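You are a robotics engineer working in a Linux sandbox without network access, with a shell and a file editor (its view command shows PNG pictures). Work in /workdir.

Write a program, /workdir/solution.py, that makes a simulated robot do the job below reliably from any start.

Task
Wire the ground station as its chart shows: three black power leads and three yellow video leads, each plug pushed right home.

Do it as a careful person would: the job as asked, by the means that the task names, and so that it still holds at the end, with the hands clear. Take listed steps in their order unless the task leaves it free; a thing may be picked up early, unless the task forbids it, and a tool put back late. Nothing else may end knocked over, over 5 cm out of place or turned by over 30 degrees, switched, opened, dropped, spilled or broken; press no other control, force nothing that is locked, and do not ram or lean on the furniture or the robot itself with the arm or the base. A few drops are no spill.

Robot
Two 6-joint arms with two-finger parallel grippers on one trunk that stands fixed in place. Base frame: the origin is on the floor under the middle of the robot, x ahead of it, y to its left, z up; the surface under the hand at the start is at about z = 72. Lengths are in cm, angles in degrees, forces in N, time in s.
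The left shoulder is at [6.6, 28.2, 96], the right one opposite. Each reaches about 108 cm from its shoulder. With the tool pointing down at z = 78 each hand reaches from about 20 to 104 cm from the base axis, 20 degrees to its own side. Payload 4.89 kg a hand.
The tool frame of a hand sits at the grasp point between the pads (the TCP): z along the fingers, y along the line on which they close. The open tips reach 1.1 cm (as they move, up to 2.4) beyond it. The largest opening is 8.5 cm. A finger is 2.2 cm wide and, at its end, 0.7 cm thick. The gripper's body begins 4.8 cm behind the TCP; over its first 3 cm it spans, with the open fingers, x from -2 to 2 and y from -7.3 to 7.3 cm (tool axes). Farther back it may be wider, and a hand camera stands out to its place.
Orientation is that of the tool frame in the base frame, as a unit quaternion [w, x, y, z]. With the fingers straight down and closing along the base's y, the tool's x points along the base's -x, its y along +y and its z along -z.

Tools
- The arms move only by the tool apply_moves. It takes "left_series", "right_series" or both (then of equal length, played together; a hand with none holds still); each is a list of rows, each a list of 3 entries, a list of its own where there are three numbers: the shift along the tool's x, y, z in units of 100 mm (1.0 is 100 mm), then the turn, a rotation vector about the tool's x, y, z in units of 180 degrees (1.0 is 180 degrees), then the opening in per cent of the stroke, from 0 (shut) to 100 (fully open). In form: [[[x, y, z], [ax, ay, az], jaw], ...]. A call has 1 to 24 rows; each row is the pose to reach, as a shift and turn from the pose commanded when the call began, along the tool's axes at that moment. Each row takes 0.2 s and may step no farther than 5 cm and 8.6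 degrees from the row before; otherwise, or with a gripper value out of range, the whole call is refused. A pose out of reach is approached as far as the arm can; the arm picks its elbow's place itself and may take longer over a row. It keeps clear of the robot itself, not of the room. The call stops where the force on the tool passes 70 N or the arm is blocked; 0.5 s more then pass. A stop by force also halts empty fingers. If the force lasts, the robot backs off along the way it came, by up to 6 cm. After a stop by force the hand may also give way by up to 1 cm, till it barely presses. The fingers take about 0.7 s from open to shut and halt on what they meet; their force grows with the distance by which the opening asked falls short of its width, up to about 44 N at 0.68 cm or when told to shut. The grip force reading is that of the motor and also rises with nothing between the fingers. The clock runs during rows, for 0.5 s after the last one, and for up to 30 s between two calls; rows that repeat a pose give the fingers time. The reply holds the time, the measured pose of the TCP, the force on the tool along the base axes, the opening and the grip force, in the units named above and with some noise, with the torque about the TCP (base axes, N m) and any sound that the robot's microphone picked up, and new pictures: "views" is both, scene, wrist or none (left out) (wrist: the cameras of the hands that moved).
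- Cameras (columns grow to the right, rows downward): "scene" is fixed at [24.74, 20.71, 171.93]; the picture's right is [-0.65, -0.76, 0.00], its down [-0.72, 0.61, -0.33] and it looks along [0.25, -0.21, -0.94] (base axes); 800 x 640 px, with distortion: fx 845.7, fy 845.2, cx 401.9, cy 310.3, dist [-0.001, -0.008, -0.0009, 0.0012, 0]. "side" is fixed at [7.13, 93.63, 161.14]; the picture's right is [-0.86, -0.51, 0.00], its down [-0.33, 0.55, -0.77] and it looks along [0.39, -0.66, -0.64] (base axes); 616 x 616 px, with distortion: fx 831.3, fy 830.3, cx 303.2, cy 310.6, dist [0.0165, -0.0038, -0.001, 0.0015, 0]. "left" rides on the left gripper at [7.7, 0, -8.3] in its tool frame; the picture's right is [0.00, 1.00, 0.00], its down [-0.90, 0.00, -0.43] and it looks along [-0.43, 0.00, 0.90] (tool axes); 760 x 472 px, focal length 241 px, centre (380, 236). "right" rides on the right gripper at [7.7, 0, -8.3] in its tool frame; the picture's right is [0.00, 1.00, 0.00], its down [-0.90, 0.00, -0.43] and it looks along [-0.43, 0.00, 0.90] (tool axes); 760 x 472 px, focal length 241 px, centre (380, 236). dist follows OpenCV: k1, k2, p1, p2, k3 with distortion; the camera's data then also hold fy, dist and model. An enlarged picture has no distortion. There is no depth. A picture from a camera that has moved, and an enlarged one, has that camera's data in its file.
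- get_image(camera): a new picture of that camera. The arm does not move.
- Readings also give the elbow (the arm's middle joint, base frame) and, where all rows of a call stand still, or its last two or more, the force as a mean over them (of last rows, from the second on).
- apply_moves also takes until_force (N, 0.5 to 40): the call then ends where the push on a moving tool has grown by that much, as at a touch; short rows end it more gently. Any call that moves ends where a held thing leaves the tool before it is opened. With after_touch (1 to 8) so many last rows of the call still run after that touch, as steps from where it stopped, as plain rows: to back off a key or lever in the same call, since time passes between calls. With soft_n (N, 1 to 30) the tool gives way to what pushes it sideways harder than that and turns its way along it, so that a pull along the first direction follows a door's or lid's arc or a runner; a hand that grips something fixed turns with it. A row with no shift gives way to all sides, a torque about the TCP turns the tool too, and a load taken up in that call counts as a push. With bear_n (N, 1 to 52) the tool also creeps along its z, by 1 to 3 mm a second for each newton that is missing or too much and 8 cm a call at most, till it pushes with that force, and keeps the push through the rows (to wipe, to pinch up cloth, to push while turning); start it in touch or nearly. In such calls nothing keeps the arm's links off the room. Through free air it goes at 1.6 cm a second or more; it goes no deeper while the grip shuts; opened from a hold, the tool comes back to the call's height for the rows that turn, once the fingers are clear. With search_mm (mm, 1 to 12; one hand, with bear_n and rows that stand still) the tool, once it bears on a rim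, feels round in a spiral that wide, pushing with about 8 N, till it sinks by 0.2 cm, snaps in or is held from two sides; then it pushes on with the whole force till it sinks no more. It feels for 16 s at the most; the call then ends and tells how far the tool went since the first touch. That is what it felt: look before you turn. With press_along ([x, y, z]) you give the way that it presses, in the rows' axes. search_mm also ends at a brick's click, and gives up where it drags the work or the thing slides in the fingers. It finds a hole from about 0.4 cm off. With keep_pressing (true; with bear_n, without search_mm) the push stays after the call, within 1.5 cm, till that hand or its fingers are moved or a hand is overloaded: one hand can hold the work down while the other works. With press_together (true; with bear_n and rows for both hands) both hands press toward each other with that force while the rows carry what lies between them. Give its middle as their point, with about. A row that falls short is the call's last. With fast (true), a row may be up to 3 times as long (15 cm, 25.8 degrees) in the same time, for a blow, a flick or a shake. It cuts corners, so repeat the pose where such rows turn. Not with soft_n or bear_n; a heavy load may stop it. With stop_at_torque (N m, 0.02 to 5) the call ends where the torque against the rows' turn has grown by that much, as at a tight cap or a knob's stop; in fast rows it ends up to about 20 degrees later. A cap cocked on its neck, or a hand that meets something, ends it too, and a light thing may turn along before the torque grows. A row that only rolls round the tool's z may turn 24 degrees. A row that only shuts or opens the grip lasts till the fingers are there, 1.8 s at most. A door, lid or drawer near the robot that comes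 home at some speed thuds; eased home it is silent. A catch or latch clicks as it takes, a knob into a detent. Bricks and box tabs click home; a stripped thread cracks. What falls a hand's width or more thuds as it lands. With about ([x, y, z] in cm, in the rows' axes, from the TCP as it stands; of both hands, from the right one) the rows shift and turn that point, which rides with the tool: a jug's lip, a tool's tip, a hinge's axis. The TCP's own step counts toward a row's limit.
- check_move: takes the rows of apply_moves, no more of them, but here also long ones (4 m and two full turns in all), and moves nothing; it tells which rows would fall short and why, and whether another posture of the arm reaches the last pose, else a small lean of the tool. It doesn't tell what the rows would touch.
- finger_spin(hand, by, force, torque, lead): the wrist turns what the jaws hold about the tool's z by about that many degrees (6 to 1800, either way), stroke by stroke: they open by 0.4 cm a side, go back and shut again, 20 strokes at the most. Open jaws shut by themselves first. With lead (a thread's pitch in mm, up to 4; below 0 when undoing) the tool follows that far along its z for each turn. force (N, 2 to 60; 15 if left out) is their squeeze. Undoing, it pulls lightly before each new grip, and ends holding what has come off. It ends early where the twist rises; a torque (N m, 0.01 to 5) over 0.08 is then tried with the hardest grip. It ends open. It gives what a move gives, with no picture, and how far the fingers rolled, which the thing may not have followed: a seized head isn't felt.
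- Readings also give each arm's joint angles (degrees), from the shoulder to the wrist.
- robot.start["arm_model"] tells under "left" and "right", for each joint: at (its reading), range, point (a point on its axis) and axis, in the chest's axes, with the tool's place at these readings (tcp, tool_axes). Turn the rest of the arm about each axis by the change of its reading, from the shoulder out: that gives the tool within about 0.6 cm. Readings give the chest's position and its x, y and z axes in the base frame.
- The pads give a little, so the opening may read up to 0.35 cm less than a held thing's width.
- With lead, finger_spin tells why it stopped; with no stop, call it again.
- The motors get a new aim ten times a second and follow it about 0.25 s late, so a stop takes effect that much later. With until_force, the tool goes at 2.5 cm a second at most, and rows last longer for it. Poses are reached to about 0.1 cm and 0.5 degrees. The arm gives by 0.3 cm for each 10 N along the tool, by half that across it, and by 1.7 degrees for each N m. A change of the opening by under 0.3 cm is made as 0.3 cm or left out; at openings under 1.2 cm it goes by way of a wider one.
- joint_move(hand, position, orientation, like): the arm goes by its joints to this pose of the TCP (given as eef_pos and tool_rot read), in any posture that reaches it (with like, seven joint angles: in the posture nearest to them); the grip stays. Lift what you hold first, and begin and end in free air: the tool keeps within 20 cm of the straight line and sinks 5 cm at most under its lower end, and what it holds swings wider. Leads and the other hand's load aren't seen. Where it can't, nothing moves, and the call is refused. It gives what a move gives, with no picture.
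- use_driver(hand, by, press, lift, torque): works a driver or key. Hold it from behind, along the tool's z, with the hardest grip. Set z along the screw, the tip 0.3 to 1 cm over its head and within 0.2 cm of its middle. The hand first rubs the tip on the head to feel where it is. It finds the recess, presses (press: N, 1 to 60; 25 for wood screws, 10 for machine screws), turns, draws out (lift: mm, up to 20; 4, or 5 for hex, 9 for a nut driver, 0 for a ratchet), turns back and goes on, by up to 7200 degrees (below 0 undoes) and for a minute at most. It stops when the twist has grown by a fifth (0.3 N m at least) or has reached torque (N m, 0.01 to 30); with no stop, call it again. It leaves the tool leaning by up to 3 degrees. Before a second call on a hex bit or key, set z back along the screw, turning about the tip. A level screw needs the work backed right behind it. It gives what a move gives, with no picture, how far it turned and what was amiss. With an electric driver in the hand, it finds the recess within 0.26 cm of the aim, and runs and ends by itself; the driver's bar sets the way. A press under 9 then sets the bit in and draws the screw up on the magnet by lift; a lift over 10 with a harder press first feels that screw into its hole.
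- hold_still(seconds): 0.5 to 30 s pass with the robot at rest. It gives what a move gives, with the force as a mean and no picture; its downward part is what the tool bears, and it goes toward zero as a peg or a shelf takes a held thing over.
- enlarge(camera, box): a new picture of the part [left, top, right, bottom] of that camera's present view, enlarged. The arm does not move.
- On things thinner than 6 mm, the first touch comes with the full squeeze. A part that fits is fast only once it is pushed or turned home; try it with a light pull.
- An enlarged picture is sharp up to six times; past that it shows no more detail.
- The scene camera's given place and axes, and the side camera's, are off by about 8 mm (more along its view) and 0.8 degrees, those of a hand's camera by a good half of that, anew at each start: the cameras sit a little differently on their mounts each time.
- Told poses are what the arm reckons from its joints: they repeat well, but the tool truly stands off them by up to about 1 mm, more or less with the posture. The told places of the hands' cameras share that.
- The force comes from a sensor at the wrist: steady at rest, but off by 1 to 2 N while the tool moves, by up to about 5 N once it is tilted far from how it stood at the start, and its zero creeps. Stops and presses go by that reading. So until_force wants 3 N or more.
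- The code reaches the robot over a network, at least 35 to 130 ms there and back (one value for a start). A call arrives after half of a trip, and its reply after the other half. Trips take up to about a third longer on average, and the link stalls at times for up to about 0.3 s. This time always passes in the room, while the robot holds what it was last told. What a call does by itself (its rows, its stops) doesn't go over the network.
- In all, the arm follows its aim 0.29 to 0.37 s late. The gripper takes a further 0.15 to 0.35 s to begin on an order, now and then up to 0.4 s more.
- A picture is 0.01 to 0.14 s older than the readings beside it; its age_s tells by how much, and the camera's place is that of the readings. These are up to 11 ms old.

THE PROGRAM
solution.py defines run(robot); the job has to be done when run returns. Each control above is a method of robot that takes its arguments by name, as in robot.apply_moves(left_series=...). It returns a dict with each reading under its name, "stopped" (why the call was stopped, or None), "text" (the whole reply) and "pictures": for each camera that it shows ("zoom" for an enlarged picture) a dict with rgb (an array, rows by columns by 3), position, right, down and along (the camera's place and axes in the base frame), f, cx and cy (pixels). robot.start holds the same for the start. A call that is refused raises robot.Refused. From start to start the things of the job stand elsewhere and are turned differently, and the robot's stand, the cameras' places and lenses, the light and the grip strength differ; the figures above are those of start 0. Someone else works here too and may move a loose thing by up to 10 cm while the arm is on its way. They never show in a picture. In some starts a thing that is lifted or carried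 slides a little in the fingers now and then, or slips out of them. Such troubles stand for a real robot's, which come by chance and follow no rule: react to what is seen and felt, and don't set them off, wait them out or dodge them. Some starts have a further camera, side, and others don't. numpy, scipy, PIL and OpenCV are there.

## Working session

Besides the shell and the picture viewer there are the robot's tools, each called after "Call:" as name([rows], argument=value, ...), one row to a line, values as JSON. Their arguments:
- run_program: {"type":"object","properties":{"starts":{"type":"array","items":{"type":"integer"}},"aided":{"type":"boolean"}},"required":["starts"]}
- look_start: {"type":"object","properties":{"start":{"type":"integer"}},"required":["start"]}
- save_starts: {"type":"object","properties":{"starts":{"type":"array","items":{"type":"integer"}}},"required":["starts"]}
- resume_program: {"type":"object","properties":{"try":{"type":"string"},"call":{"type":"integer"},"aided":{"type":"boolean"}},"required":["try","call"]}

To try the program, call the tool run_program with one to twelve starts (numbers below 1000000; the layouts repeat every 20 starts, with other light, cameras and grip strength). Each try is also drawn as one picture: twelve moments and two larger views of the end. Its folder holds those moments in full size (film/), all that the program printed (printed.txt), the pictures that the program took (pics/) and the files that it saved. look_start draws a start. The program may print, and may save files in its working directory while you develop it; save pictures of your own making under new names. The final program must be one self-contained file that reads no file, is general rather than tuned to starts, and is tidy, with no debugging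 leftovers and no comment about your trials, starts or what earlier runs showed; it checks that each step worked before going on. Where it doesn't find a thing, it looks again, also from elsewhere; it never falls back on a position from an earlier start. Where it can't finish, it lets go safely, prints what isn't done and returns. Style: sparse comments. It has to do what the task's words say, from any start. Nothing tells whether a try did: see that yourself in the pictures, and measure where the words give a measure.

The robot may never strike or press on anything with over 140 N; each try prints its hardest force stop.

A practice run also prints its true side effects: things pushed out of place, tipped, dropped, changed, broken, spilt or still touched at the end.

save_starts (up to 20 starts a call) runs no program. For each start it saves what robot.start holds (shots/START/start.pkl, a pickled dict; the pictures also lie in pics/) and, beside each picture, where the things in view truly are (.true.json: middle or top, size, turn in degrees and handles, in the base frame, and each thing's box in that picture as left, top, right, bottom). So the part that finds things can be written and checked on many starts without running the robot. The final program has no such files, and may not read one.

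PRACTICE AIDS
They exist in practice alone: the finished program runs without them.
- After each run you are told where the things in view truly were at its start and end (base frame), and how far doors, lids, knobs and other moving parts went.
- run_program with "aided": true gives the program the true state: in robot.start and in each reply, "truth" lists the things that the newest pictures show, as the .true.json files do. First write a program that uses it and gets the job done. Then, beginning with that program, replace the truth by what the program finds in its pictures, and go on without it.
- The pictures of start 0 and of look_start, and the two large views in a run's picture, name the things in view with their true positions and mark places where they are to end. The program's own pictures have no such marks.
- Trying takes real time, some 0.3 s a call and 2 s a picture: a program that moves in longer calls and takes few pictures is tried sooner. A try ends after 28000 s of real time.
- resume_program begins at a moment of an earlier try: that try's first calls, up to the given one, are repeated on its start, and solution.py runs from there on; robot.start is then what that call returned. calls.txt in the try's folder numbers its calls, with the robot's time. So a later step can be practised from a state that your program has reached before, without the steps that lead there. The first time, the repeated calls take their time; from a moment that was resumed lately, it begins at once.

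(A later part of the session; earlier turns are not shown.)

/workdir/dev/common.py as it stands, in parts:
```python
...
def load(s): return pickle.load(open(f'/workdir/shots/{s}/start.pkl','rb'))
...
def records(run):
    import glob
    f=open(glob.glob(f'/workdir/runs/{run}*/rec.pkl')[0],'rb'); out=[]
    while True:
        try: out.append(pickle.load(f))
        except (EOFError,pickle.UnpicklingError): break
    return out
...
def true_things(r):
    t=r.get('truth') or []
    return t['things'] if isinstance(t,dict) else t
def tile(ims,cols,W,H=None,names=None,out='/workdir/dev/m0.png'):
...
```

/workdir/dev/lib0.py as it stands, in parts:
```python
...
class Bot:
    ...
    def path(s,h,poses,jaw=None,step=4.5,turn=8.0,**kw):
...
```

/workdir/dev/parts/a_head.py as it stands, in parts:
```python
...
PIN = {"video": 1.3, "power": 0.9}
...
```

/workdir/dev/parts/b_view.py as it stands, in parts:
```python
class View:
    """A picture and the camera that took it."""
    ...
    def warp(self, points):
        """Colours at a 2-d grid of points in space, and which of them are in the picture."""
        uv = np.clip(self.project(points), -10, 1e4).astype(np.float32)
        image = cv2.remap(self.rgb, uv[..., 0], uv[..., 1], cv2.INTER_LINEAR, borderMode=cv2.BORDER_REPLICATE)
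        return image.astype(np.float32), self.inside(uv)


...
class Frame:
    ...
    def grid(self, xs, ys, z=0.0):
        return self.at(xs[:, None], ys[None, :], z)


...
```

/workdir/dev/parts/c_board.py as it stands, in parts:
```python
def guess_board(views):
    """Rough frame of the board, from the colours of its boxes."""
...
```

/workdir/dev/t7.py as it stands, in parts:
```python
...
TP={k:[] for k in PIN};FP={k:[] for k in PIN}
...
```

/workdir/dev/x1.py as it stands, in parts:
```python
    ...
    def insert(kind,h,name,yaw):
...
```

```bash
cd /workdir/dev && for f in common.py t6.py t7.py t4.py t5.py res.py sh.py fin.py e1.py; do echo "#### $f"; cat $f; done; ls ../runs; ls ../shots | head -30
```

```text
#### common.py
import pickle, json, numpy as np, cv2
def load(s): return pickle.load(open(f'/workdir/shots/{s}/start.pkl','rb'))
def proj(p,P):
    P=np.asarray(P,float); d=P-np.asarray(p['position'])
    z=d@np.asarray(p['along']); x=(d@np.asarray(p['right']))/z; y=(d@np.asarray(p['down']))/z
    if p.get('dist') is not None:
        k1,k2,p1,p2,k3=p['dist']; r2=x*x+y*y; k=1+k1*r2+k2*r2*r2+k3*r2**3
        x,y=x*k+2*p1*x*y+p2*(r2+2*x*x), y*k+p1*(r2+2*y*y)+2*p2*x*y
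    return np.stack([x*p['f']+p['cx'],y*p.get('fy',p['f'])+p['cy']],-1)
def ortho(p,x0,x1,y0,y1,z,res):
    xs=np.arange(x1,x0,-res); ys=np.arange(y1,y0,-res)
    X,Y=np.meshgrid(xs,ys,indexing='ij')
    uv=proj(p,np.stack([X,Y,np.full_like(X,z)],-1)).astype(np.float32)
    return cv2.remap(p['rgb'],uv[...,0],uv[...,1],cv2.INTER_CUBIC)
def things(s):
    out=[]
    for c in ('scene','side','left','right'):
        try: t=json.load(open(f'/workdir/shots/{s}/pics/000_{c}.true.json'))['things']
        except FileNotFoundError: continue
        for a in t:
            if not any(b['name']==a['name'] and b['centre']==a['centre'] for b in out): out.append(a)
    return out
def loadpic(path):
    p=json.load(open(path[:-4]+'.json')); p['rgb']=cv2.imread(path)[:,:,::-1].copy()
    for k in('position','right','down','along'): p[k]=np.array(p[k])
    return p
def records(run):
    import glob
    f=open(glob.glob(f'/workdir/runs/{run}*/rec.pkl')[0],'rb'); out=[]
    while True:
        try: out.append(pickle.load(f))
        except (EOFError,pickle.UnpicklingError): break
    return out
def dec(p): return {**p,'rgb':cv2.imdecode(p['rgb'],1)}
def true_things(r):
    t=r.get('truth') or []
    return t['things'] if isinstance(t,dict) else t
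def tile(ims,cols,W,H=None,names=None,out='/workdir/dev/m0.png'):
    H=H or int(W*0.63); o=[]
    for k,im in enumerate(ims):
        im=np.clip(im,0,255).astype(np.uint8)
        if im.ndim==2: im=np.dstack([im]*3)
        s=min(W/im.shape[1],H/im.shape[0]); im=cv2.resize(im,None,fx=s,fy=s,interpolation=cv2.INTER_AREA)[:H,:W,::-1]
        c=np.zeros((H,W,3),np.uint8); c[:im.shape[0],:im.shape[1]]=im
        if names: cv2.putText(c,str(names[k]),(5,H-8),0,0.55,(255,0,255),2)
        o.append(c)
    while len(o)%cols: o.append(np.zeros_like(o[0]))
    cv2.imwrite(out,np.vstack([np.hstack(o[i:i+cols]) for i in range(0,len(o),cols)]))
def draw(view,plugs,outline,im=None,col=(255,0,255)):
    im=view.rgb.copy() if im is None else im
    for p in plugs:
        pts,_=outline(p.shoulder[None],p.axis[None],view.place)
        for q in view.project(pts[0]): cv2.circle(im,(int(round(q[0]*8)),int(round(q[1]*8))),int(8*max(1,view.focal[0]/500)),col,-1,cv2.LINE_AA,3)
        q=view.project(p.at(1.5)); cv2.putText(im,'%.2f'%p.score,(int(q[0]),int(q[1])),0,0.5,col,1)
    return im
#### t6.py
import sys,time; sys.path.insert(0,'dev')
from common import *
exec(''.join(open('dev/parts/'+f).read() for f in('a_head.py','b_view.py','c_board.py','c_plug.py','d_arms.py')))
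ims=[];names=[]
for a in sys.argv[1:]:
    run,kind,ns=a.split(':'); R=records(run); cal=[r[3] for r in R if r[2]=='note:cal'][-1]
    for n,tag,name,kw,r in R:
        if name=='enlarge' and str(n) in ns.split(','):
            h=kw['camera']; v=View(dec(r['pictures']['zoom']),cal['mount'][h]); B=Frame(*cal['boards'][h])
            P=lying_plugs(Sight(v,kind),B.grid(np.arange(-29,-4.5,.2),np.arange(-30,35,.2),-2.8))
            ims.append(draw(v,P,outline)); names.append(f'{run} {n}')
tile(ims,2,760,472,names=names)
#### t7.py
import sys,time; sys.path.insert(0,'dev')
from common import *
exec(''.join(open('dev/parts/'+f).read() for f in('a_head.py','b_view.py','c_board.py','c_plug.py','d_arms.py')))
TP={k:[] for k in PIN};FP={k:[] for k in PIN}
for run in sys.argv[1:]:
    R=records(run); cal=[r[3] for r in R if r[2]=='note:cal'][-1]; last=-9
    for i,(n,tag,name,kw,r) in enumerate(R):
        if name=='enlarge' and tag in('choose_plug','pick'):
            if run=='010_start0' and 354<n<480: continue
            h=kw['camera']; v=View(dec(r['pictures']['zoom']),cal['mount'][h]); B=Frame(*cal['boards'][h])
            T=true_things(r) or true_things(R[i+1][4])
            for kind in PIN:
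                C=[np.array(t['centre']) for t in T if t['name']==kind+' plug' and t['centre'][2]<73.5]
                if kind=='video' and len(T)>=16: continue
                P=lying_plugs(Sight(v,kind),B.grid(np.arange(-28,-5,.2),np.arange(-30,35,.2),-2.8))
                cs=[p.at(-(BODY+RELIEF-PIN[kind])/2) for p in P]
                for p,c in zip(P,cs):
                    d=min([np.linalg.norm((c-t)[:2]) for t in C],default=9)
                    (TP if d<0.6 else FP)[kind].append((round(p.score,2),run[-2:],n,round(d,1)))
                for t in C:
                    q=(t-v.place)@v.axes
                    if v.inside(v.project(t),60) and q[1]<0 and min([np.linalg.norm((c-t)[:2]) for c in cs],default=9)>0.6: TP[kind].append((0,run[-2:],n,B.local(t)[:2].round()))
for k in PIN:
    s=np.array([t[0] for t in TP[k]]); print(k,'true',len(s),np.percentile(s,[5,10,25,50,75]),sorted(TP[k],key=lambda t:t[0])[:14]); print(k,'false',len(FP[k]),sorted(FP[k],reverse=True)[:10])
#### t4.py
import sys,time; sys.path.insert(0,'dev')
from common import *
exec(''.join(open('dev/parts/'+f).read() for f in('a_head.py','b_view.py','c_board.py','c_plug.py','d_arms.py')))
ims=[]
for run,kind in(('006','video'),('009_start8','power'),('009_start4','power')):
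    R=records(run); cal=[r[3] for r in R if r[2]=='note:cal'][0]
    vs=[]; 
    for i,(n,tag,name,kw,r) in enumerate(R):
        if tag=='air' and name=='enlarge':
            h=kw['camera']; vs.append(Sight(View(dec(r['pictures']['zoom']),cal['mount'][h]),kind))
            spot=Frame(*cal['boards'][h]).at(-15,0,5)
            if len(vs)==2:
                t=time.time(); p=hanging_plug(vs,spot+UP*2); dt=time.time()-t
                T=min([t for t in true_things(R[i+1][4]) if 'plug' in t['name']],key=lambda t:np.linalg.norm(t['centre']-spot))
                c=p.at(-(BODY+RELIEF-PIN[kind])/2)
                print(run,n,h,round(p.score,2),(c-T['centre']).round(2),round(angle_between(p.axis,-UP),1),T['tilt'],round(dt,1),end=' ')
            if len(vs)==3:
                q=refine(p,vs,np.eye(3),np.eye(3)[:2]); c=q.at(-(BODY+RELIEF-PIN[kind])/2)
                print('->',round(q.score,2),(c-T['centre']).round(2),round(angle_between(q.axis,-UP),1),[round(float(s.score(q.shoulder,q.axis)[0]),2) for s in vs])
                ims+=[draw(s.view,[q],outline) for s in vs]; vs=[]
tile(ims[:3]+ims[12:21],3,560)
#### t5.py
import sys,time; sys.path.insert(0,'dev')
from common import *
exec(''.join(open('dev/parts/'+f).read() for f in('a_head.py','b_view.py','c_board.py','c_plug.py','d_arms.py')))
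ims=[]
for run in('006','009_start8','009_start4'):
    R=records(run); cal=[r[3] for r in R if r[2]=='note:cal'][0]
    for i,(n,tag,name,kw,r) in enumerate(R):
        if tag in('table','pick') and name in('enlarge','get_image') and kw['camera']!='scene':
            h=kw['camera']; v=View(dec(list(r['pictures'].values())[0]),cal['mount'][h]); B=Frame(*cal['boards'][h])
            im=v.rgb.copy()
            for kind in PIN:
                t=time.time(); P=lying_plugs(Sight(v,kind),B.grid(np.arange(-30,-4.8,.2),np.arange(-35,35,.2),-2.8)); dt=time.time()-t
                if tag=='table': T={k:[t for t in true_things(r) if t['name']==k+' plug' and t['centre'][2]<73.5] for k in PIN}
                out=[]
                for p in P:
                    c=p.at(-(BODY+RELIEF-PIN[kind])/2)
                    d=min([np.array(t['centre'])-c for t in T[kind]],key=np.linalg.norm,default=np.ones(3)*9)
                    out.append('%.2f:%.2f'%(p.score,np.linalg.norm(d[:2])))
                print(run,n,tag,kind,len(T[kind]),out,round(dt,2))
                draw(v,P,outline,im)
            ims.append(im)
tile(ims[0:2]+ims[2:4]+ims[-12:-10]+ims[-6:-4],2,760)
#### res.py
import sys; sys.path.insert(0,'dev')
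from common import *
import os
run,snip=sys.argv[1:3]
os.system('dev/build.sh')
cal=[r[3] for r in records(run) if r[2]=='note:cal'][-1]
s=open('solution.py').read()
s+=f'''

def run(robot):
    robot=Rec(robot); job=Job(robot); arms=job.arms
    arms.mount={{h:np.array(v) for h,v in { {h:v.tolist() for h,v in cal['mount'].items()} }.items()}}
    job.boards={{h:Frame(*v) for h,v in { {h:(v[0].tolist(),v[1]) for h,v in cal['boards'].items()} }.items()}}
    job.board=job.boards['right']
    note('cal', mount=arms.mount, boards={{h: (b.origin, b.yaw) for h, b in job.boards.items()}})
    for h in HANDS:
        if arms.width(h)<1.5: arms.opening[h]=0
    def truth(cam='scene'):
        r=robot.get_image(camera=cam); T=r['truth']; T=T['things'] if isinstance(T,dict) else T
        dev('truth',[(t['name'][0],job.board.local(np.array(t['centre'])),t['tilt']) for t in T if 'plug' in t['name'] and t['centre'][2]>73.5])
    def experiment():
'''+''.join('        '+l for l in open(snip))+'''
    try: experiment()
    except Trouble as t: dev('TROUBLE',t)
'''
open('solution.py','w').write(s)
#### sh.py
import sys; sys.path.insert(0,'dev')
from common import *
run=sys.argv[1]; cols=int(sys.argv[2]); W=int(sys.argv[3]); sel=sys.argv[4:]
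R=records(run); ims=[];names=[]
for n,tag,name,kw,r in R:
    for c,p in r['pictures'].items():
        ok=False
        for s in sel:
            if s[0].isdigit():
                a,_,b=s.partition('-'); ok|=int(a)<=n<=int(b or a)
            else: ok|= s==tag or s==tag+':'+c
        if ok: ims.append(dec(p)['rgb']); names.append(f'{n} {tag} {c}')
print(names); tile(ims,cols,W,names=names)
#### fin.py
import sys; sys.path.insert(0,'dev')
from common import *
exec(''.join(open('dev/parts/'+f).read() for f in('a_head.py','b_view.py')))
ims=[];names=[]
for run in sys.argv[2:]:
    R=records(run); cal=[r[3] for r in R if r[2]=='note:cal'][0]; B=Frame(*cal['boards']['left'])
    S=[(n,r) for n,tag,name,kw,r in R if 'scene' in r['pictures'] and n>0 and tag in('','done')]
    for k in eval(sys.argv[1]):
        if k>=len(S): continue
        n,r=S[k]; v=View(dec(r['pictures']['scene']))
        ims.append(v.warp(B.grid(np.arange(18,-14,-.08),np.arange(32,-30,-.08),1))[0]); names.append(f'{run} {n}')
tile(ims,2,775,400,names=names)
#### e1.py
job.held['right']=GRASP
kind='video'
def dang(phi):
    def f(hand):
        axes=job.axes(hand,60,LEAN-phi)
        return job.board.at(*SPOT)+UP*(26.5+phi/22)-axes@(GRASP.at(-3.7)*[1,0,1])+UP*3.7*np.cos(np.radians(phi)),axes
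    return f
h='left'
for phi in (75,50,0):
    job.dangling=dang(phi)
    dev('PHI holder',OTHER[h],phi)
    job.side_by_side()
    arms.move({OTHER[h]:[job.dangling(OTHER[h])], h:[job.holding(h, job.board.at(SPOT[0], SIDE[h]*2, SPOT[2]+5), 70)]},16)
    dev('joints',arms.reply['left_joint angles'],arms.reply['right_joint angles'])
    truth()
    job.release(h,5.0); job.take(h,kind)
    h=OTHER[h]
job.dangling=dang(75); job.retake(h,kind)
002_start0
003_start0
004_start0
005_start7
006_start7
007_start7
008_start7
009_start4
009_start8
010_start0
010_start1
011_start1
0
1
10
11
12
13
14
15
16
17
18
19
2
3
4
5
6
7
8
9
```

View /workdir/start0/pics/000_scene.png

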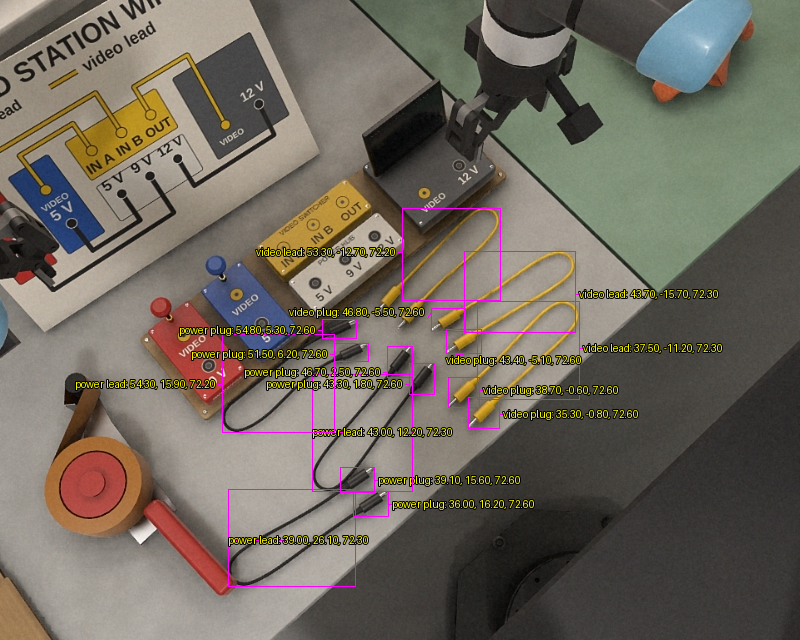

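```bash
cd /workdir && cat > dev/charts.py <<'EOF'
import sys; sys.path.insert(0,'dev')
from common import *
exec(''.join(open('dev/parts/'+f).read() for f in('a_head.py','b_view.py','c_board.py')))
ims=[];names=[]
for s in range(20):
    P=load(s)['pictures']
    sc,B=guess_board([View(P[c]) for c in ('scene','left','right')])
    v=View(P['scene'])
    ims.append(v.warp(B.grid(np.arange(42,-30,-.2),np.arange(45,-40,-.2),0))[0]); names.append(f'{s} yaw{B.yaw:.0f} {B.origin[:2].round()}')
tile(ims,5,400,340,names=names)
EOF
python dev/charts.py
```

```text
(no output)
```

View /workdir/dev/m0.png

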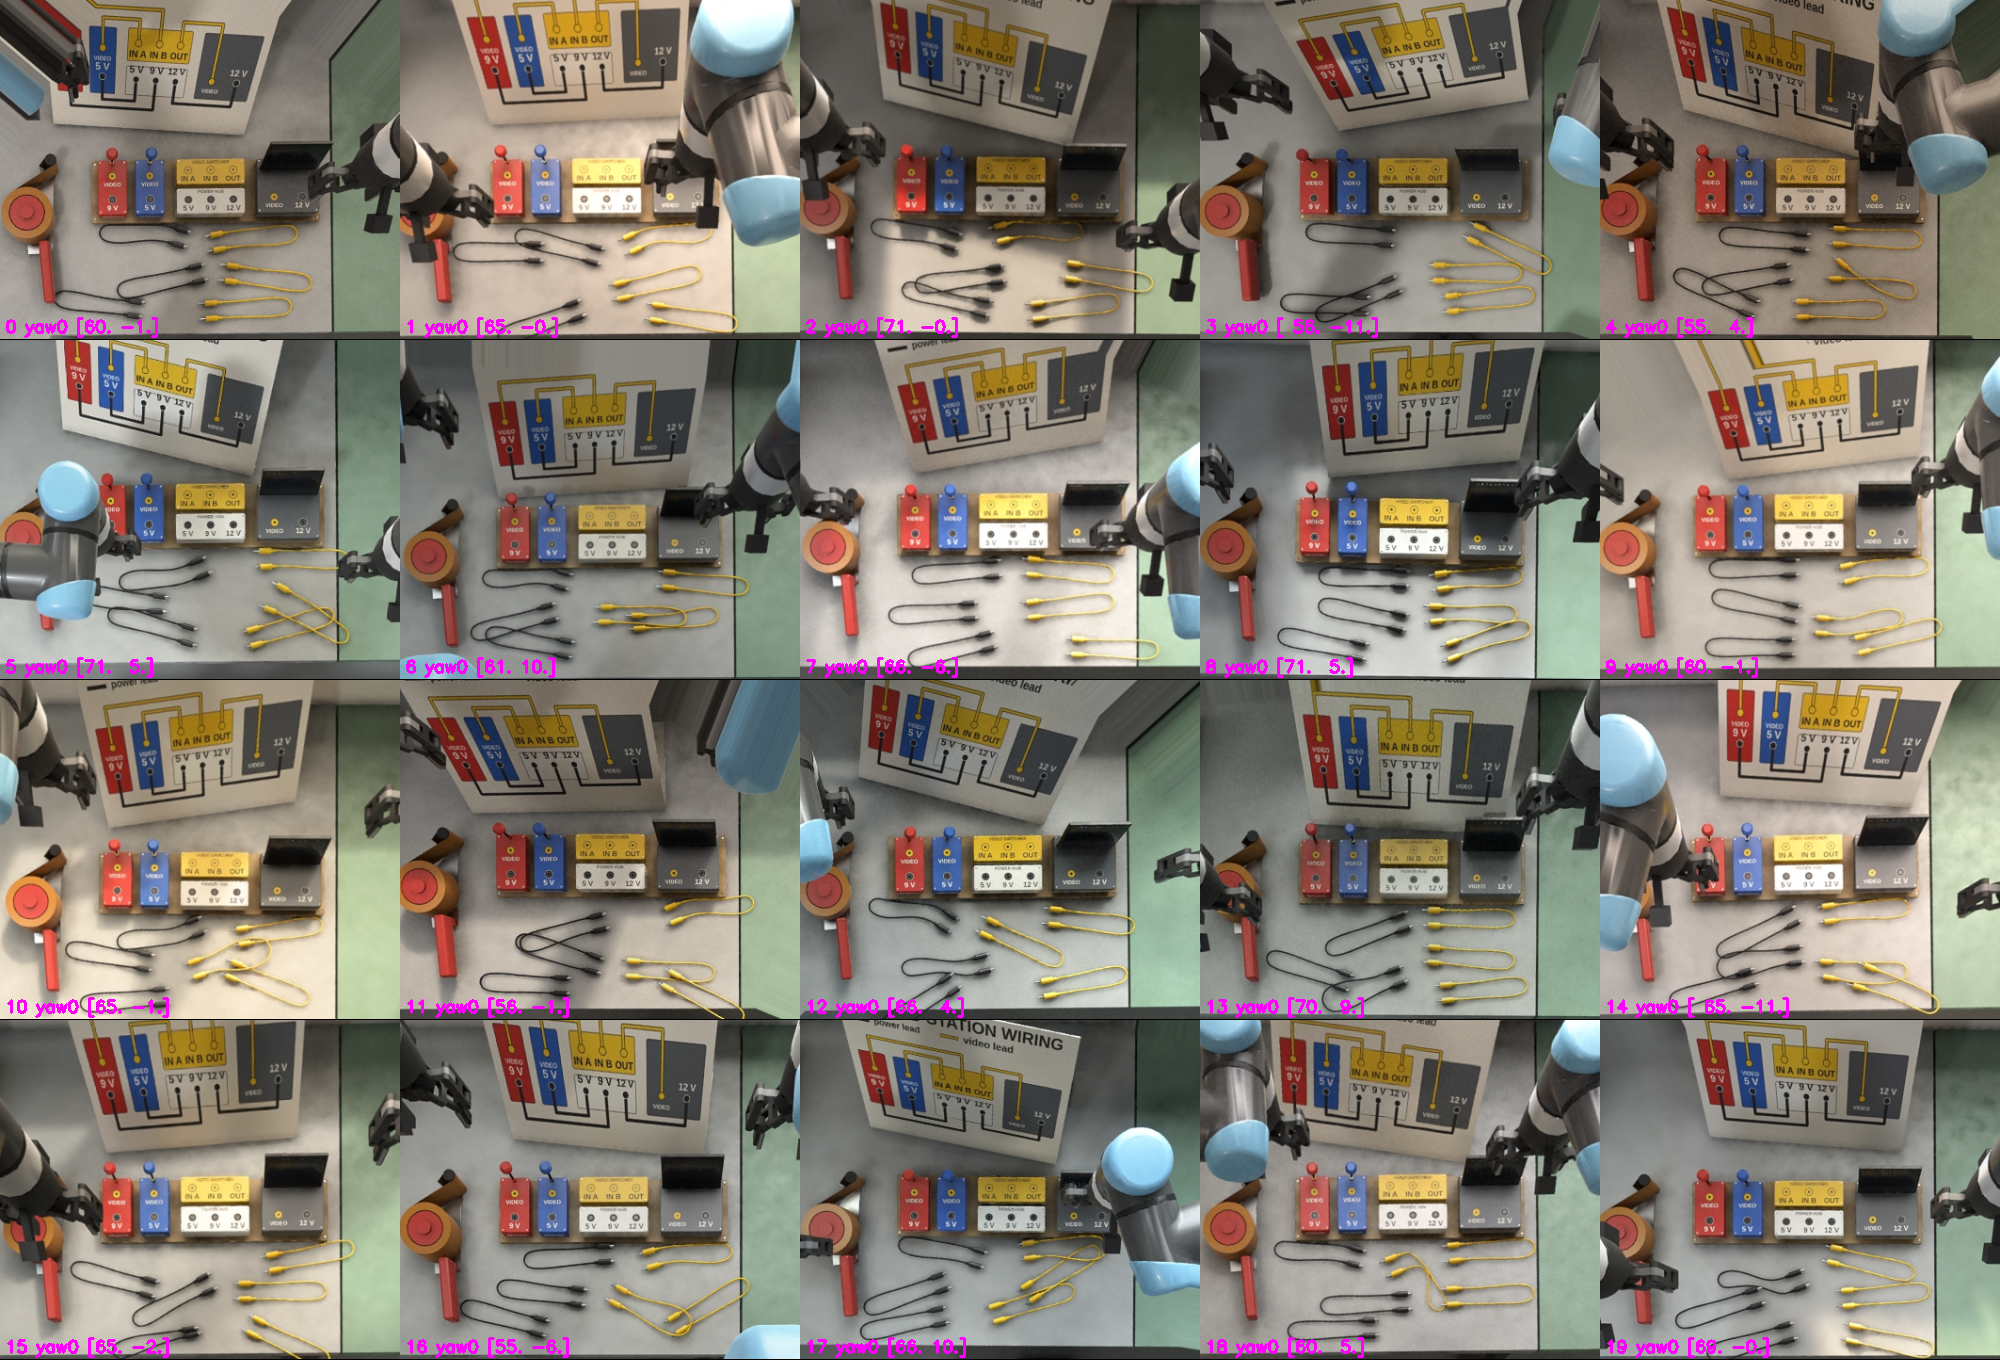

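```bash
cd /workdir && python - <<'EOF'
s=open('dev/t7.py').read()
s=s.replace("if kind=='video' and len(T)>=16: continue","if kind=='video' and len(T)>=16 and len([t for t in T if t['name']=='video plug'])<6: continue")
s=s.replace("for k in PIN:\n    s=np","for k in PIN:\n    if not TP[k]: continue\n    s=np")
open('dev/t7.py','w').write(s)
EOF
time python dev/t7.py 010_start0 010_start1; python - <<'EOF'
import sys; sys.path.insert(0,'/workdir/dev')
from common import *
R=records('010_start1')
for n,tag,name,kw,r in R:
    if name=='enlarge' and tag=='choose_plug':
        print(n,[t['name'] for t in true_things(r)])
EOF
```

```text
power true 116 [0.   0.49 0.7  0.82 0.89] [(0, 't0', 35, array([-17.,   2.])), (0, 't0', 257, array([-17.,   2.])), (0, 't0', 343, array([-6.,  6.])), (0, 't0', 349, array([-8.,  7.])), (0, 't0', 621, array([-6.,  6.])), (0, 't1', 169, array([-8., 16.])), (0, 't1', 243, array([-9., 16.])), (0, 't1', 307, array([-9., 16.])), (0, 't1', 310, array([-9., 16.])), (0.45, 't0', 35, np.float64(0.0)), (0.47, 't0', 349, np.float64(0.3)), (0.48, 't0', 487, np.float64(0.6)), (0.5, 't0', 343, np.float64(0.1)), (0.53, 't0', 257, np.float64(0.0))]
power false 15 [(0.65, 't1', 307, np.float64(0.7)), (0.61, 't1', 169, np.float64(0.8)), (0.59, 't1', 243, np.float64(0.9)), (0.57, 't0', 558, np.float64(16.4)), (0.55, 't1', 310, np.float64(0.7)), (0.55, 't0', 621, np.float64(16.4)), (0.55, 't0', 353, np.float64(4.6)), (0.54, 't0', 297, np.float64(2.4)), (0.53, 't0', 621, np.float64(6.4)), (0.53, 't0', 484, np.float64(16.3))]
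32 ['power lead', 'power plug', 'power plug', 'power lead', 'power plug', 'power plug', 'power lead', 'power plug', 'power plug', 'video lead', 'video plug', 'video plug', 'video lead', 'video plug', 'video plug', 'video lead']
96 ['power lead', 'power plug', 'power plug', 'power lead', 'power plug', 'power plug', 'power lead', 'power plug', 'power plug', 'video lead', 'video plug', 'video plug', 'video lead', 'video plug', 'video plug', 'video lead']
169 ['power lead', 'power plug', 'power plug', 'power lead', 'power plug', 'power plug', 'power lead', 'power plug', 'power plug', 'video lead', 'video plug', 'video plug', 'video lead', 'video plug', 'video plug', 'video lead']
243 ['power lead', 'power plug', 'power plug', 'power lead', 'power plug', 'power plug', 'power lead', 'power plug', 'power plug', 'video lead', 'video plug', 'video plug', 'video lead', 'video plug', 'video plug', 'video lead']
307 ['power lead', 'power plug', 'power plug', 'power lead', 'power plug', 'power plug', 'power lead', 'power plug', 'power plug', 'video lead', 'video plug', 'video plug', 'video lead', 'video plug', 'video plug', 'video lead']
370 ['power lead', 'power plug', 'power plug', 'power lead', 'power plug', 'power plug', 'power lead', 'power plug', 'power plug', 'video lead', 'video plug', 'video plug', 'video lead', 'video plug', 'video plug', 'video lead']
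real	0m11.315s
user	0m11.318s
sys	0m0.188s
```

```bash
cd /workdir && cut -c1-170 runs/010_start1/log.txt | head -90
```

```text
  13 t=   27 r=  21 survey left (12, 9, 10, 10, 10, 10) [65.26 -0.55 75.42] 0.08 0.07
  27 t=   58 r=  43 survey right (10, 10, 11, 8, 9, 7) [65.38 -0.37 75.52] -0.10 0.11
  29 t=   67 r=  47 LEAD video blue VIDEO IN A
  32 t=   77 r=  52 table ((0.94, 0.95, [-20.53 -3.25]), (0.92, 0.96, [-25.51 -10.28]), (0.91, 0.94, [-17.23 -2.50]), (0.90, 0.90, [-10.11 -5.93]), (0.89, 0.94, [-22.17 -
  35 t=   85 r=  57 table ((0.93, 0.95, [-17.28 -2.51]), (0.69, 0.96, [-20.56 -3.26]))
  39 t=   91 r=  60 picked left [44.70 -3.84 72.62] 1.25
  49 t=  114 r=  84 hanging right [-13.09 -3.17 0.22] [0.00 0.03 -1.00] (0.98, 0.97, 0.98)
  51 t=  117 r=  87 close [-0.01 0.03 0.03] [0.98] [-0.00 0.00 0.00] 0.98
  54 t=  120 r=  89 grasp right [-0.01 0.03 -0.02] 0.98 1.25
  65 t=  139 r= 112 hanging left [-17.08 2.76 1.34] [-0.09 -0.14 -0.99] (0.99, 0.99, 0.98)
  67 t=  141 r= 115 close [-0.06 0.02 -0.06] [0.91] [-0.01 0.01 -0.01] 0.91
  70 t=  144 r= 118 grasp left [0.05 -0.08 0.09] 0.99 1.25
  75 t=  154 r= 132 grasp right [0.01 0.12 0.02] 0.94 1.20
  75 t=  154 r= 132 socket IN A [-0.01 0.02 0.00]
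  77 t=  159 r= 139    [seat] the right tool went since the first touch: [-0.06, 0.03, -1.0] | heard: snap | stopped in row 3 (right hand): it sank and bears again, or is
  77 t=  159 r= 139 pushed [0.08 0.02 -0.07] snap 
  85 t=  177 r= 156 grasp left [0.11 -0.11 0.19] 0.40 1.20
  85 t=  177 r= 156 socket blue VIDEO None
  87 t=  182 r= 164    [seat] the left tool went since the first touch: [-0.06, 0.03, -1.11] | heard: snap | stopped in row 3 (left hand): it sank and bears again, or is 
  87 t=  182 r= 164 pushed [0.14 -0.05 -0.15] snap 
  93 t=  192 r= 172 LEAD video red VIDEO IN B
  96 t=  202 r= 177 table ((0.91, 0.96, [-25.51 -10.28]), (0.91, 0.91, [-10.09 -5.92]), (0.89, 0.94, [-22.17 -10.79]), (0.71, 0.89, [-7.03 -4.51]))
  99 t=  211 r= 183 table ((0.83, 0.91, [-22.24 -10.73]), (0.61, 0.94, [-25.56 -10.23]))
 103 t=  217 r= 186 picked left [39.71 -10.82 72.62] 1.25
 113 t=  240 r= 212 hanging right [-13.53 -3.08 -0.33] [0.00 0.00 -1.00] (0.98, 0.23, 0.98)
 115 t=  243 r= 216 close [-0.04 0.06 0.12] [0.47] [0.26 0.42 0.29] 0.86
 123 t=  255 r= 227 hanging right [-13.63 -3.11 0.24] [-0.02 0.04 -1.00] (0.98, 0.98, 0.98)
 125 t=  258 r= 230 close [0.01 -0.02 0.01] [0.98] [0.01 -0.02 -0.01] 0.98
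 128 t=  261 r= 233 grasp right [0.02 0.01 0.03] 0.98 1.25
 139 t=  279 r= 255 hanging left [-17.16 2.66 1.37] [-0.09 -0.16 -0.98] (0.99, 0.99, 0.98)
 141 t=  282 r= 257 close [-0.01 -0.02 0.05] [0.90] [-0.01 0.01 -0.01] 0.90
 144 t=  284 r= 260 grasp left [-0.03 -0.07 -0.06] 0.99 1.25
 149 t=  294 r= 273 grasp right [0.04 0.10 0.08] 0.94 1.25
 149 t=  294 r= 273 socket IN B [-0.01 0.01 0.00]
 151 t=  300 r= 280    [seat] the right tool went since the first touch: [-0.04, 0.02, -1.05] | heard: snap | stopped in row 3 (right hand): it sank and bears again, or i
 151 t=  300 r= 280 pushed [0.12 -0.01 -0.12] snap 
 159 t=  316 r= 296 grasp left [0.01 -0.04 0.01] 0.92 1.25
 159 t=  316 r= 296 socket red VIDEO [-0.00 0.03 0.00]
 161 t=  321 r= 301    [seat] the left tool went since the first touch: [-0.05, 0.01, -1.02] | heard: snap | stopped in row 3 (left hand): it sank and bears again, or is 
 161 t=  321 r= 301 pushed [0.13 -0.04 -0.12] snap 
 166 t=  330 r= 308 LEAD video OUT monitor VIDEO
 169 t=  340 r= 312 table ((0.90, 0.90, [-10.10 -5.90]), (0.72, 0.88, [-7.05 -4.50]))
 172 t=  346 r= 315 table ((0.82, 0.98, [-7.06 -4.51]), (0.72, 0.98, [-10.12 -5.91]))
 176 t=  353 r= 319 picked left [55.15 -6.47 72.62] 1.25
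 186 t=  376 r= 343 hanging right [-13.28 -3.18 -0.40] [0.12 0.04 -0.99] (0.96, 0.30, 0.94)
 188 t=  378 r= 346 close [0.01 0.07 -0.06] [0.35] [0.11 0.52 0.35] 0.83
 196 t=  390 r= 357 hanging right [-13.72 -3.46 0.40] [0.12 0.06 -0.99] (0.98, 0.97, 0.98)
 198 t=  393 r= 360 close [0.03 0.05 0.00] [0.97] [-0.02 -0.03 -0.02] 0.97
 201 t=  395 r= 362 grasp right [0.01 0.03 0.01] 0.98 1.20
 212 t=  414 r= 385 hanging left [-15.42 2.34 1.41] [-0.21 -0.07 -0.98] (0.99, 0.99, 0.98)
 214 t=  416 r= 388 close [0.00 -0.07 -0.01] [0.98] [-0.02 0.01 -0.01] 0.98
 217 t=  419 r= 391 grasp left [0.00 -0.09 0.01] 0.99 1.25
 222 t=  429 r= 405 grasp left [0.03 -0.07 0.05] 0.95 1.25
 222 t=  429 r= 405 socket OUT [-0.01 0.01 0.00]
 224 t=  435 r= 413    [seat] the left tool went since the first touch: [-0.04, 0.0, -1.17] | heard: snap | stopped in row 3 (left hand): it sank and bears again, or is h
 224 t=  435 r= 413 pushed [0.20 -0.07 -0.24] snap 
 232 t=  452 r= 430 grasp right [0.04 0.11 0.07] 0.99 1.25
 232 t=  452 r= 430 socket monitor VIDEO [0.03 0.03 0.00]
 234 t=  457 r= 436    [seat] the right tool went since the first touch: [-0.01, -0.01, -0.98] | heard: snap | stopped in row 3 (right hand): it sank and bears again, or 
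 234 t=  457 r= 436 pushed [0.12 -0.00 -0.13] snap 
 240 t=  466 r= 443 LEAD power blue 5 V hub 5 V
 243 t=  476 r= 449 table ((0.93, 0.93, [-24.87 6.77]), (0.92, 0.92, [-21.67 7.89]), (0.87, 0.89, [-12.26 16.05]), (0.86, 0.86, [-12.68 3.54]), (0.85, 0.86, [-9.41 2.66])
 246 t=  487 r= 453 table ((0.68, 0.72, [-22.28 8.59]), (0.59, 0.61, [-25.79 8.37]), (0.54, 0.62, [-21.91 7.02]), (0.51, 0.51, [-22.87 10.60]), (0.45, 0.72, [-24.92 6.94]
 250 t=  493 r= 457 picked right [40.47 6.61 72.72] 1.20
 260 t=  516 r= 481 hanging left [-13.43 3.24 -0.09] [-0.02 -0.05 -1.00] (0.98, 0.97, 0.96)
 262 t=  519 r= 484 close [-0.02 -0.07 0.05] [0.79] [-0.01 0.01 -0.01] 0.80
 265 t=  522 r= 487 grasp left [0.01 -0.08 0.02] 0.99 1.25
 276 t=  541 r= 509 hanging right [-16.92 -2.91 1.36] [-0.04 0.13 -0.99] (0.98, 0.98, 0.90)
 278 t=  543 r= 511 close [-0.05 -0.04 -0.02] [0.80] [-0.00 -0.00 -0.00] 0.79
 281 t=  546 r= 514 grasp right [0.05 0.07 0.09] 0.62 1.25
 286 t=  556 r= 530 grasp right [0.07 0.11 0.13] 0.91 1.25
 286 t=  556 r= 530 socket hub 5 V [-0.01 0.01 0.00]
 288 t=  562 r= 538    [seat] the right tool went since the first touch: [-0.02, 0.01, -0.8] | heard: snap | stopped in row 3 (right hand): it sank and bears again, or is
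 288 t=  562 r= 538 pushed [0.16 0.04 -0.14] snap 
 296 t=  579 r= 555 grasp left [0.02 -0.04 0.04] 0.98 1.25
 296 t=  579 r= 555 socket blue 5 V None
 298 t=  586 r= 566    [seat] the left tool went since the first touch: [-0.07, 0.01, -0.91] | heard: snap | stopped in row 3 (left hand): it sank and bears again, or is 
 298 t=  586 r= 566 pushed [0.18 0.02 -0.13] snap 
 304 t=  596 r= 573 LEAD power red 9 V hub 9 V
 307 t=  605 r= 578 table ((0.87, 0.89, [-12.26 16.06]), (0.86, 0.87, [-12.67 3.56]), (0.86, 0.86, [-9.40 2.66]), (0.57, 0.59, [-12.60 17.13]), (0.57, 0.61, [-8.82 17.50]
 310 t=  615 r= 583 table ((0.66, 0.72, [-8.90 16.91]), (0.58, 0.61, [-12.57 17.72]), (0.52, 0.53, [-8.66 18.92]), (0.50, 0.79, [-12.24 16.12]), (0.39, 0.52, [-8.77 20.53
 314 t=  621 r= 586 picked right [53.17 15.77 72.72] 1.25
 324 t=  644 r= 611 hanging left [-13.03 3.20 -0.13] [0.03 -0.00 -1.00] (0.96, 0.60, 0.67)
 326 t=  647 r= 614 close [-0.11 -0.11 -0.14] [0.72] [-0.02 -0.01 -0.00] 0.74
 329 t=  649 r= 617 grasp left [0.02 -0.11 0.04] 0.99 1.25
 340 t=  668 r= 639 hanging right [-16.17 -2.20 1.49] [-0.05 0.16 -0.99] (0.98, 0.98, 0.87)
 342 t=  670 r= 642 close [0.07 0.04 0.02] [0.86] [-0.04 -0.01 -0.02] 0.85
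 345 t=  674 r= 644 grasp right [-0.01 0.09 -0.01] 0.95 1.25
 350 t=  684 r= 659 grasp right [0.20 0.09 0.34] 0.95 1.20
 350 t=  684 r= 659 socket hub 9 V [0.00 -0.00 0.00]
```

```bash
cd /workdir && python dev/t6.py 010_start1:power:243,246,307,310 010_start0:power:343,349
```

```text
(no output)
```

View /workdir/dev/m0.png

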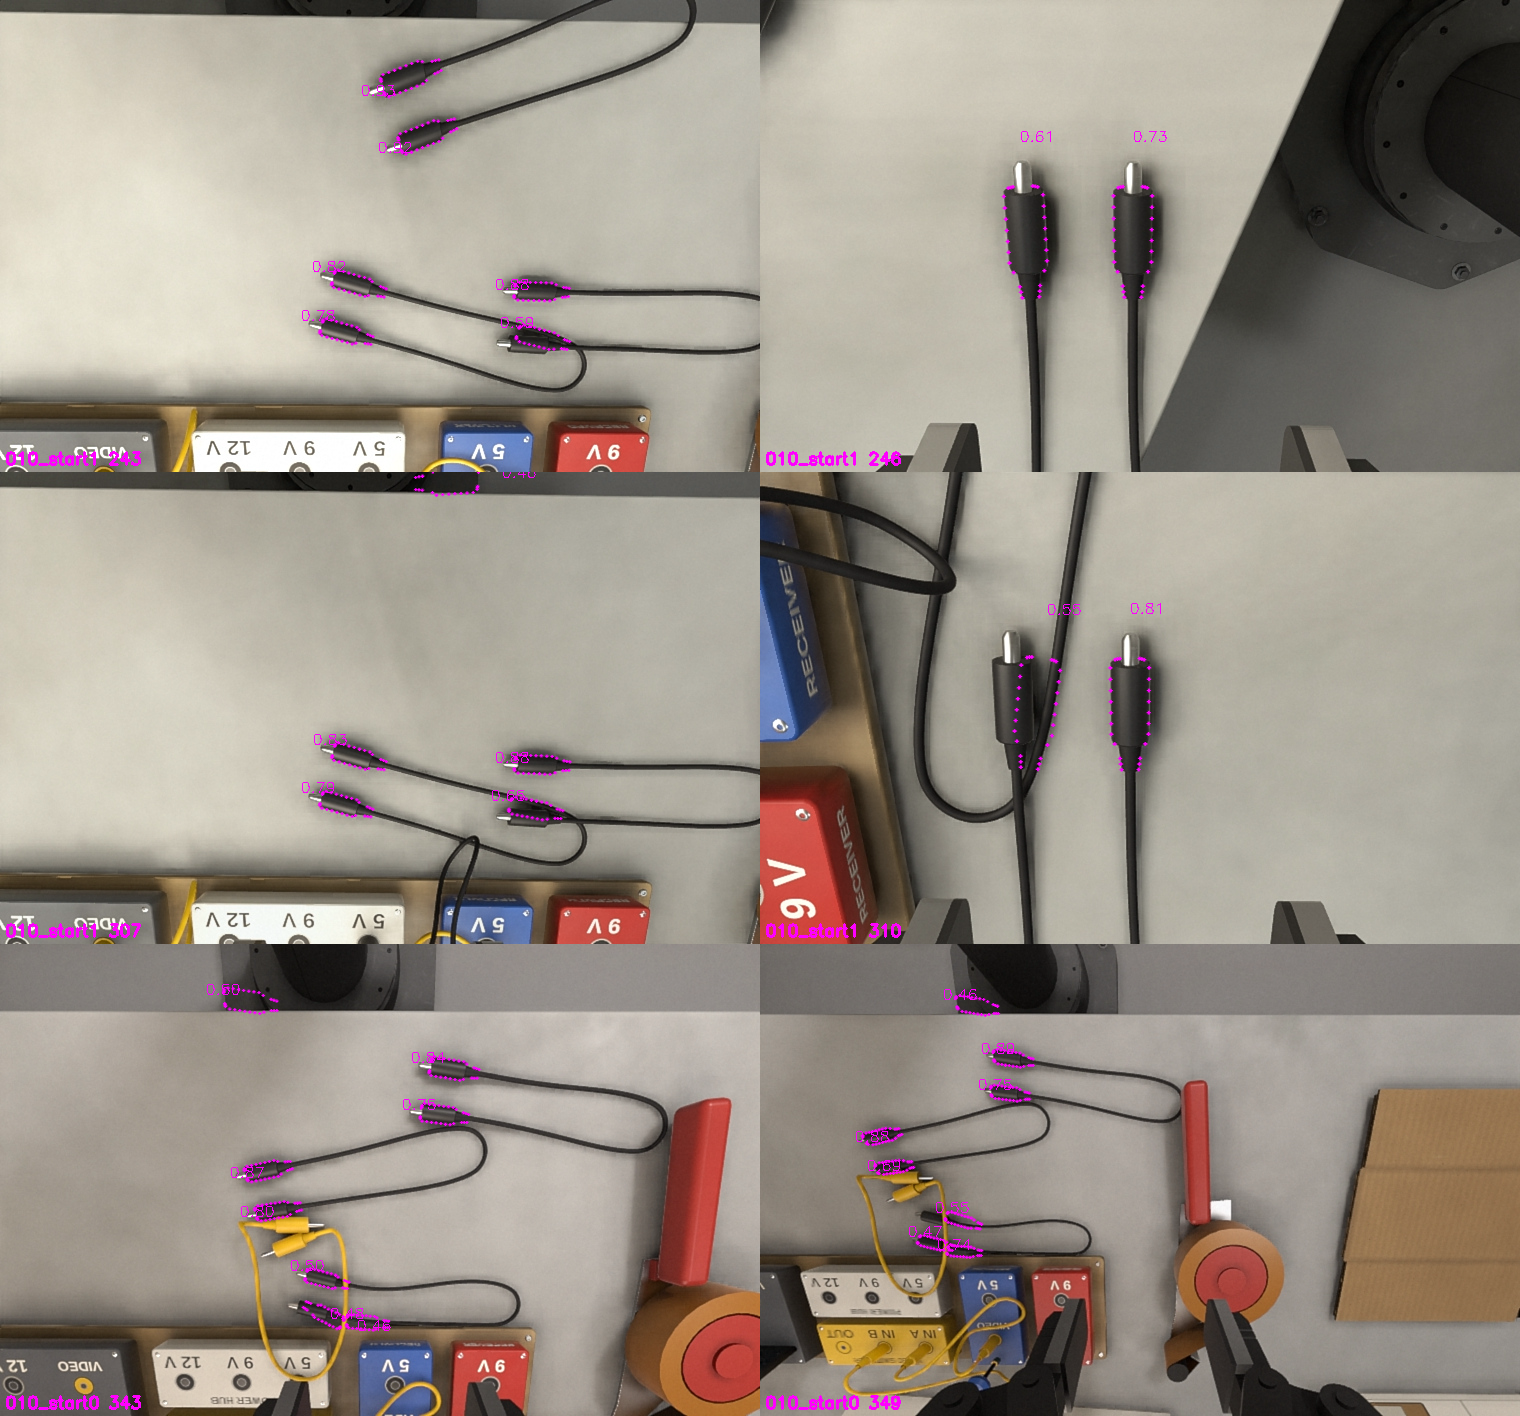

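```bash
cd /workdir && python dev/fin.py "[0,1,2,5]" 010_start1 010_start0
```

```text
(no output)
```

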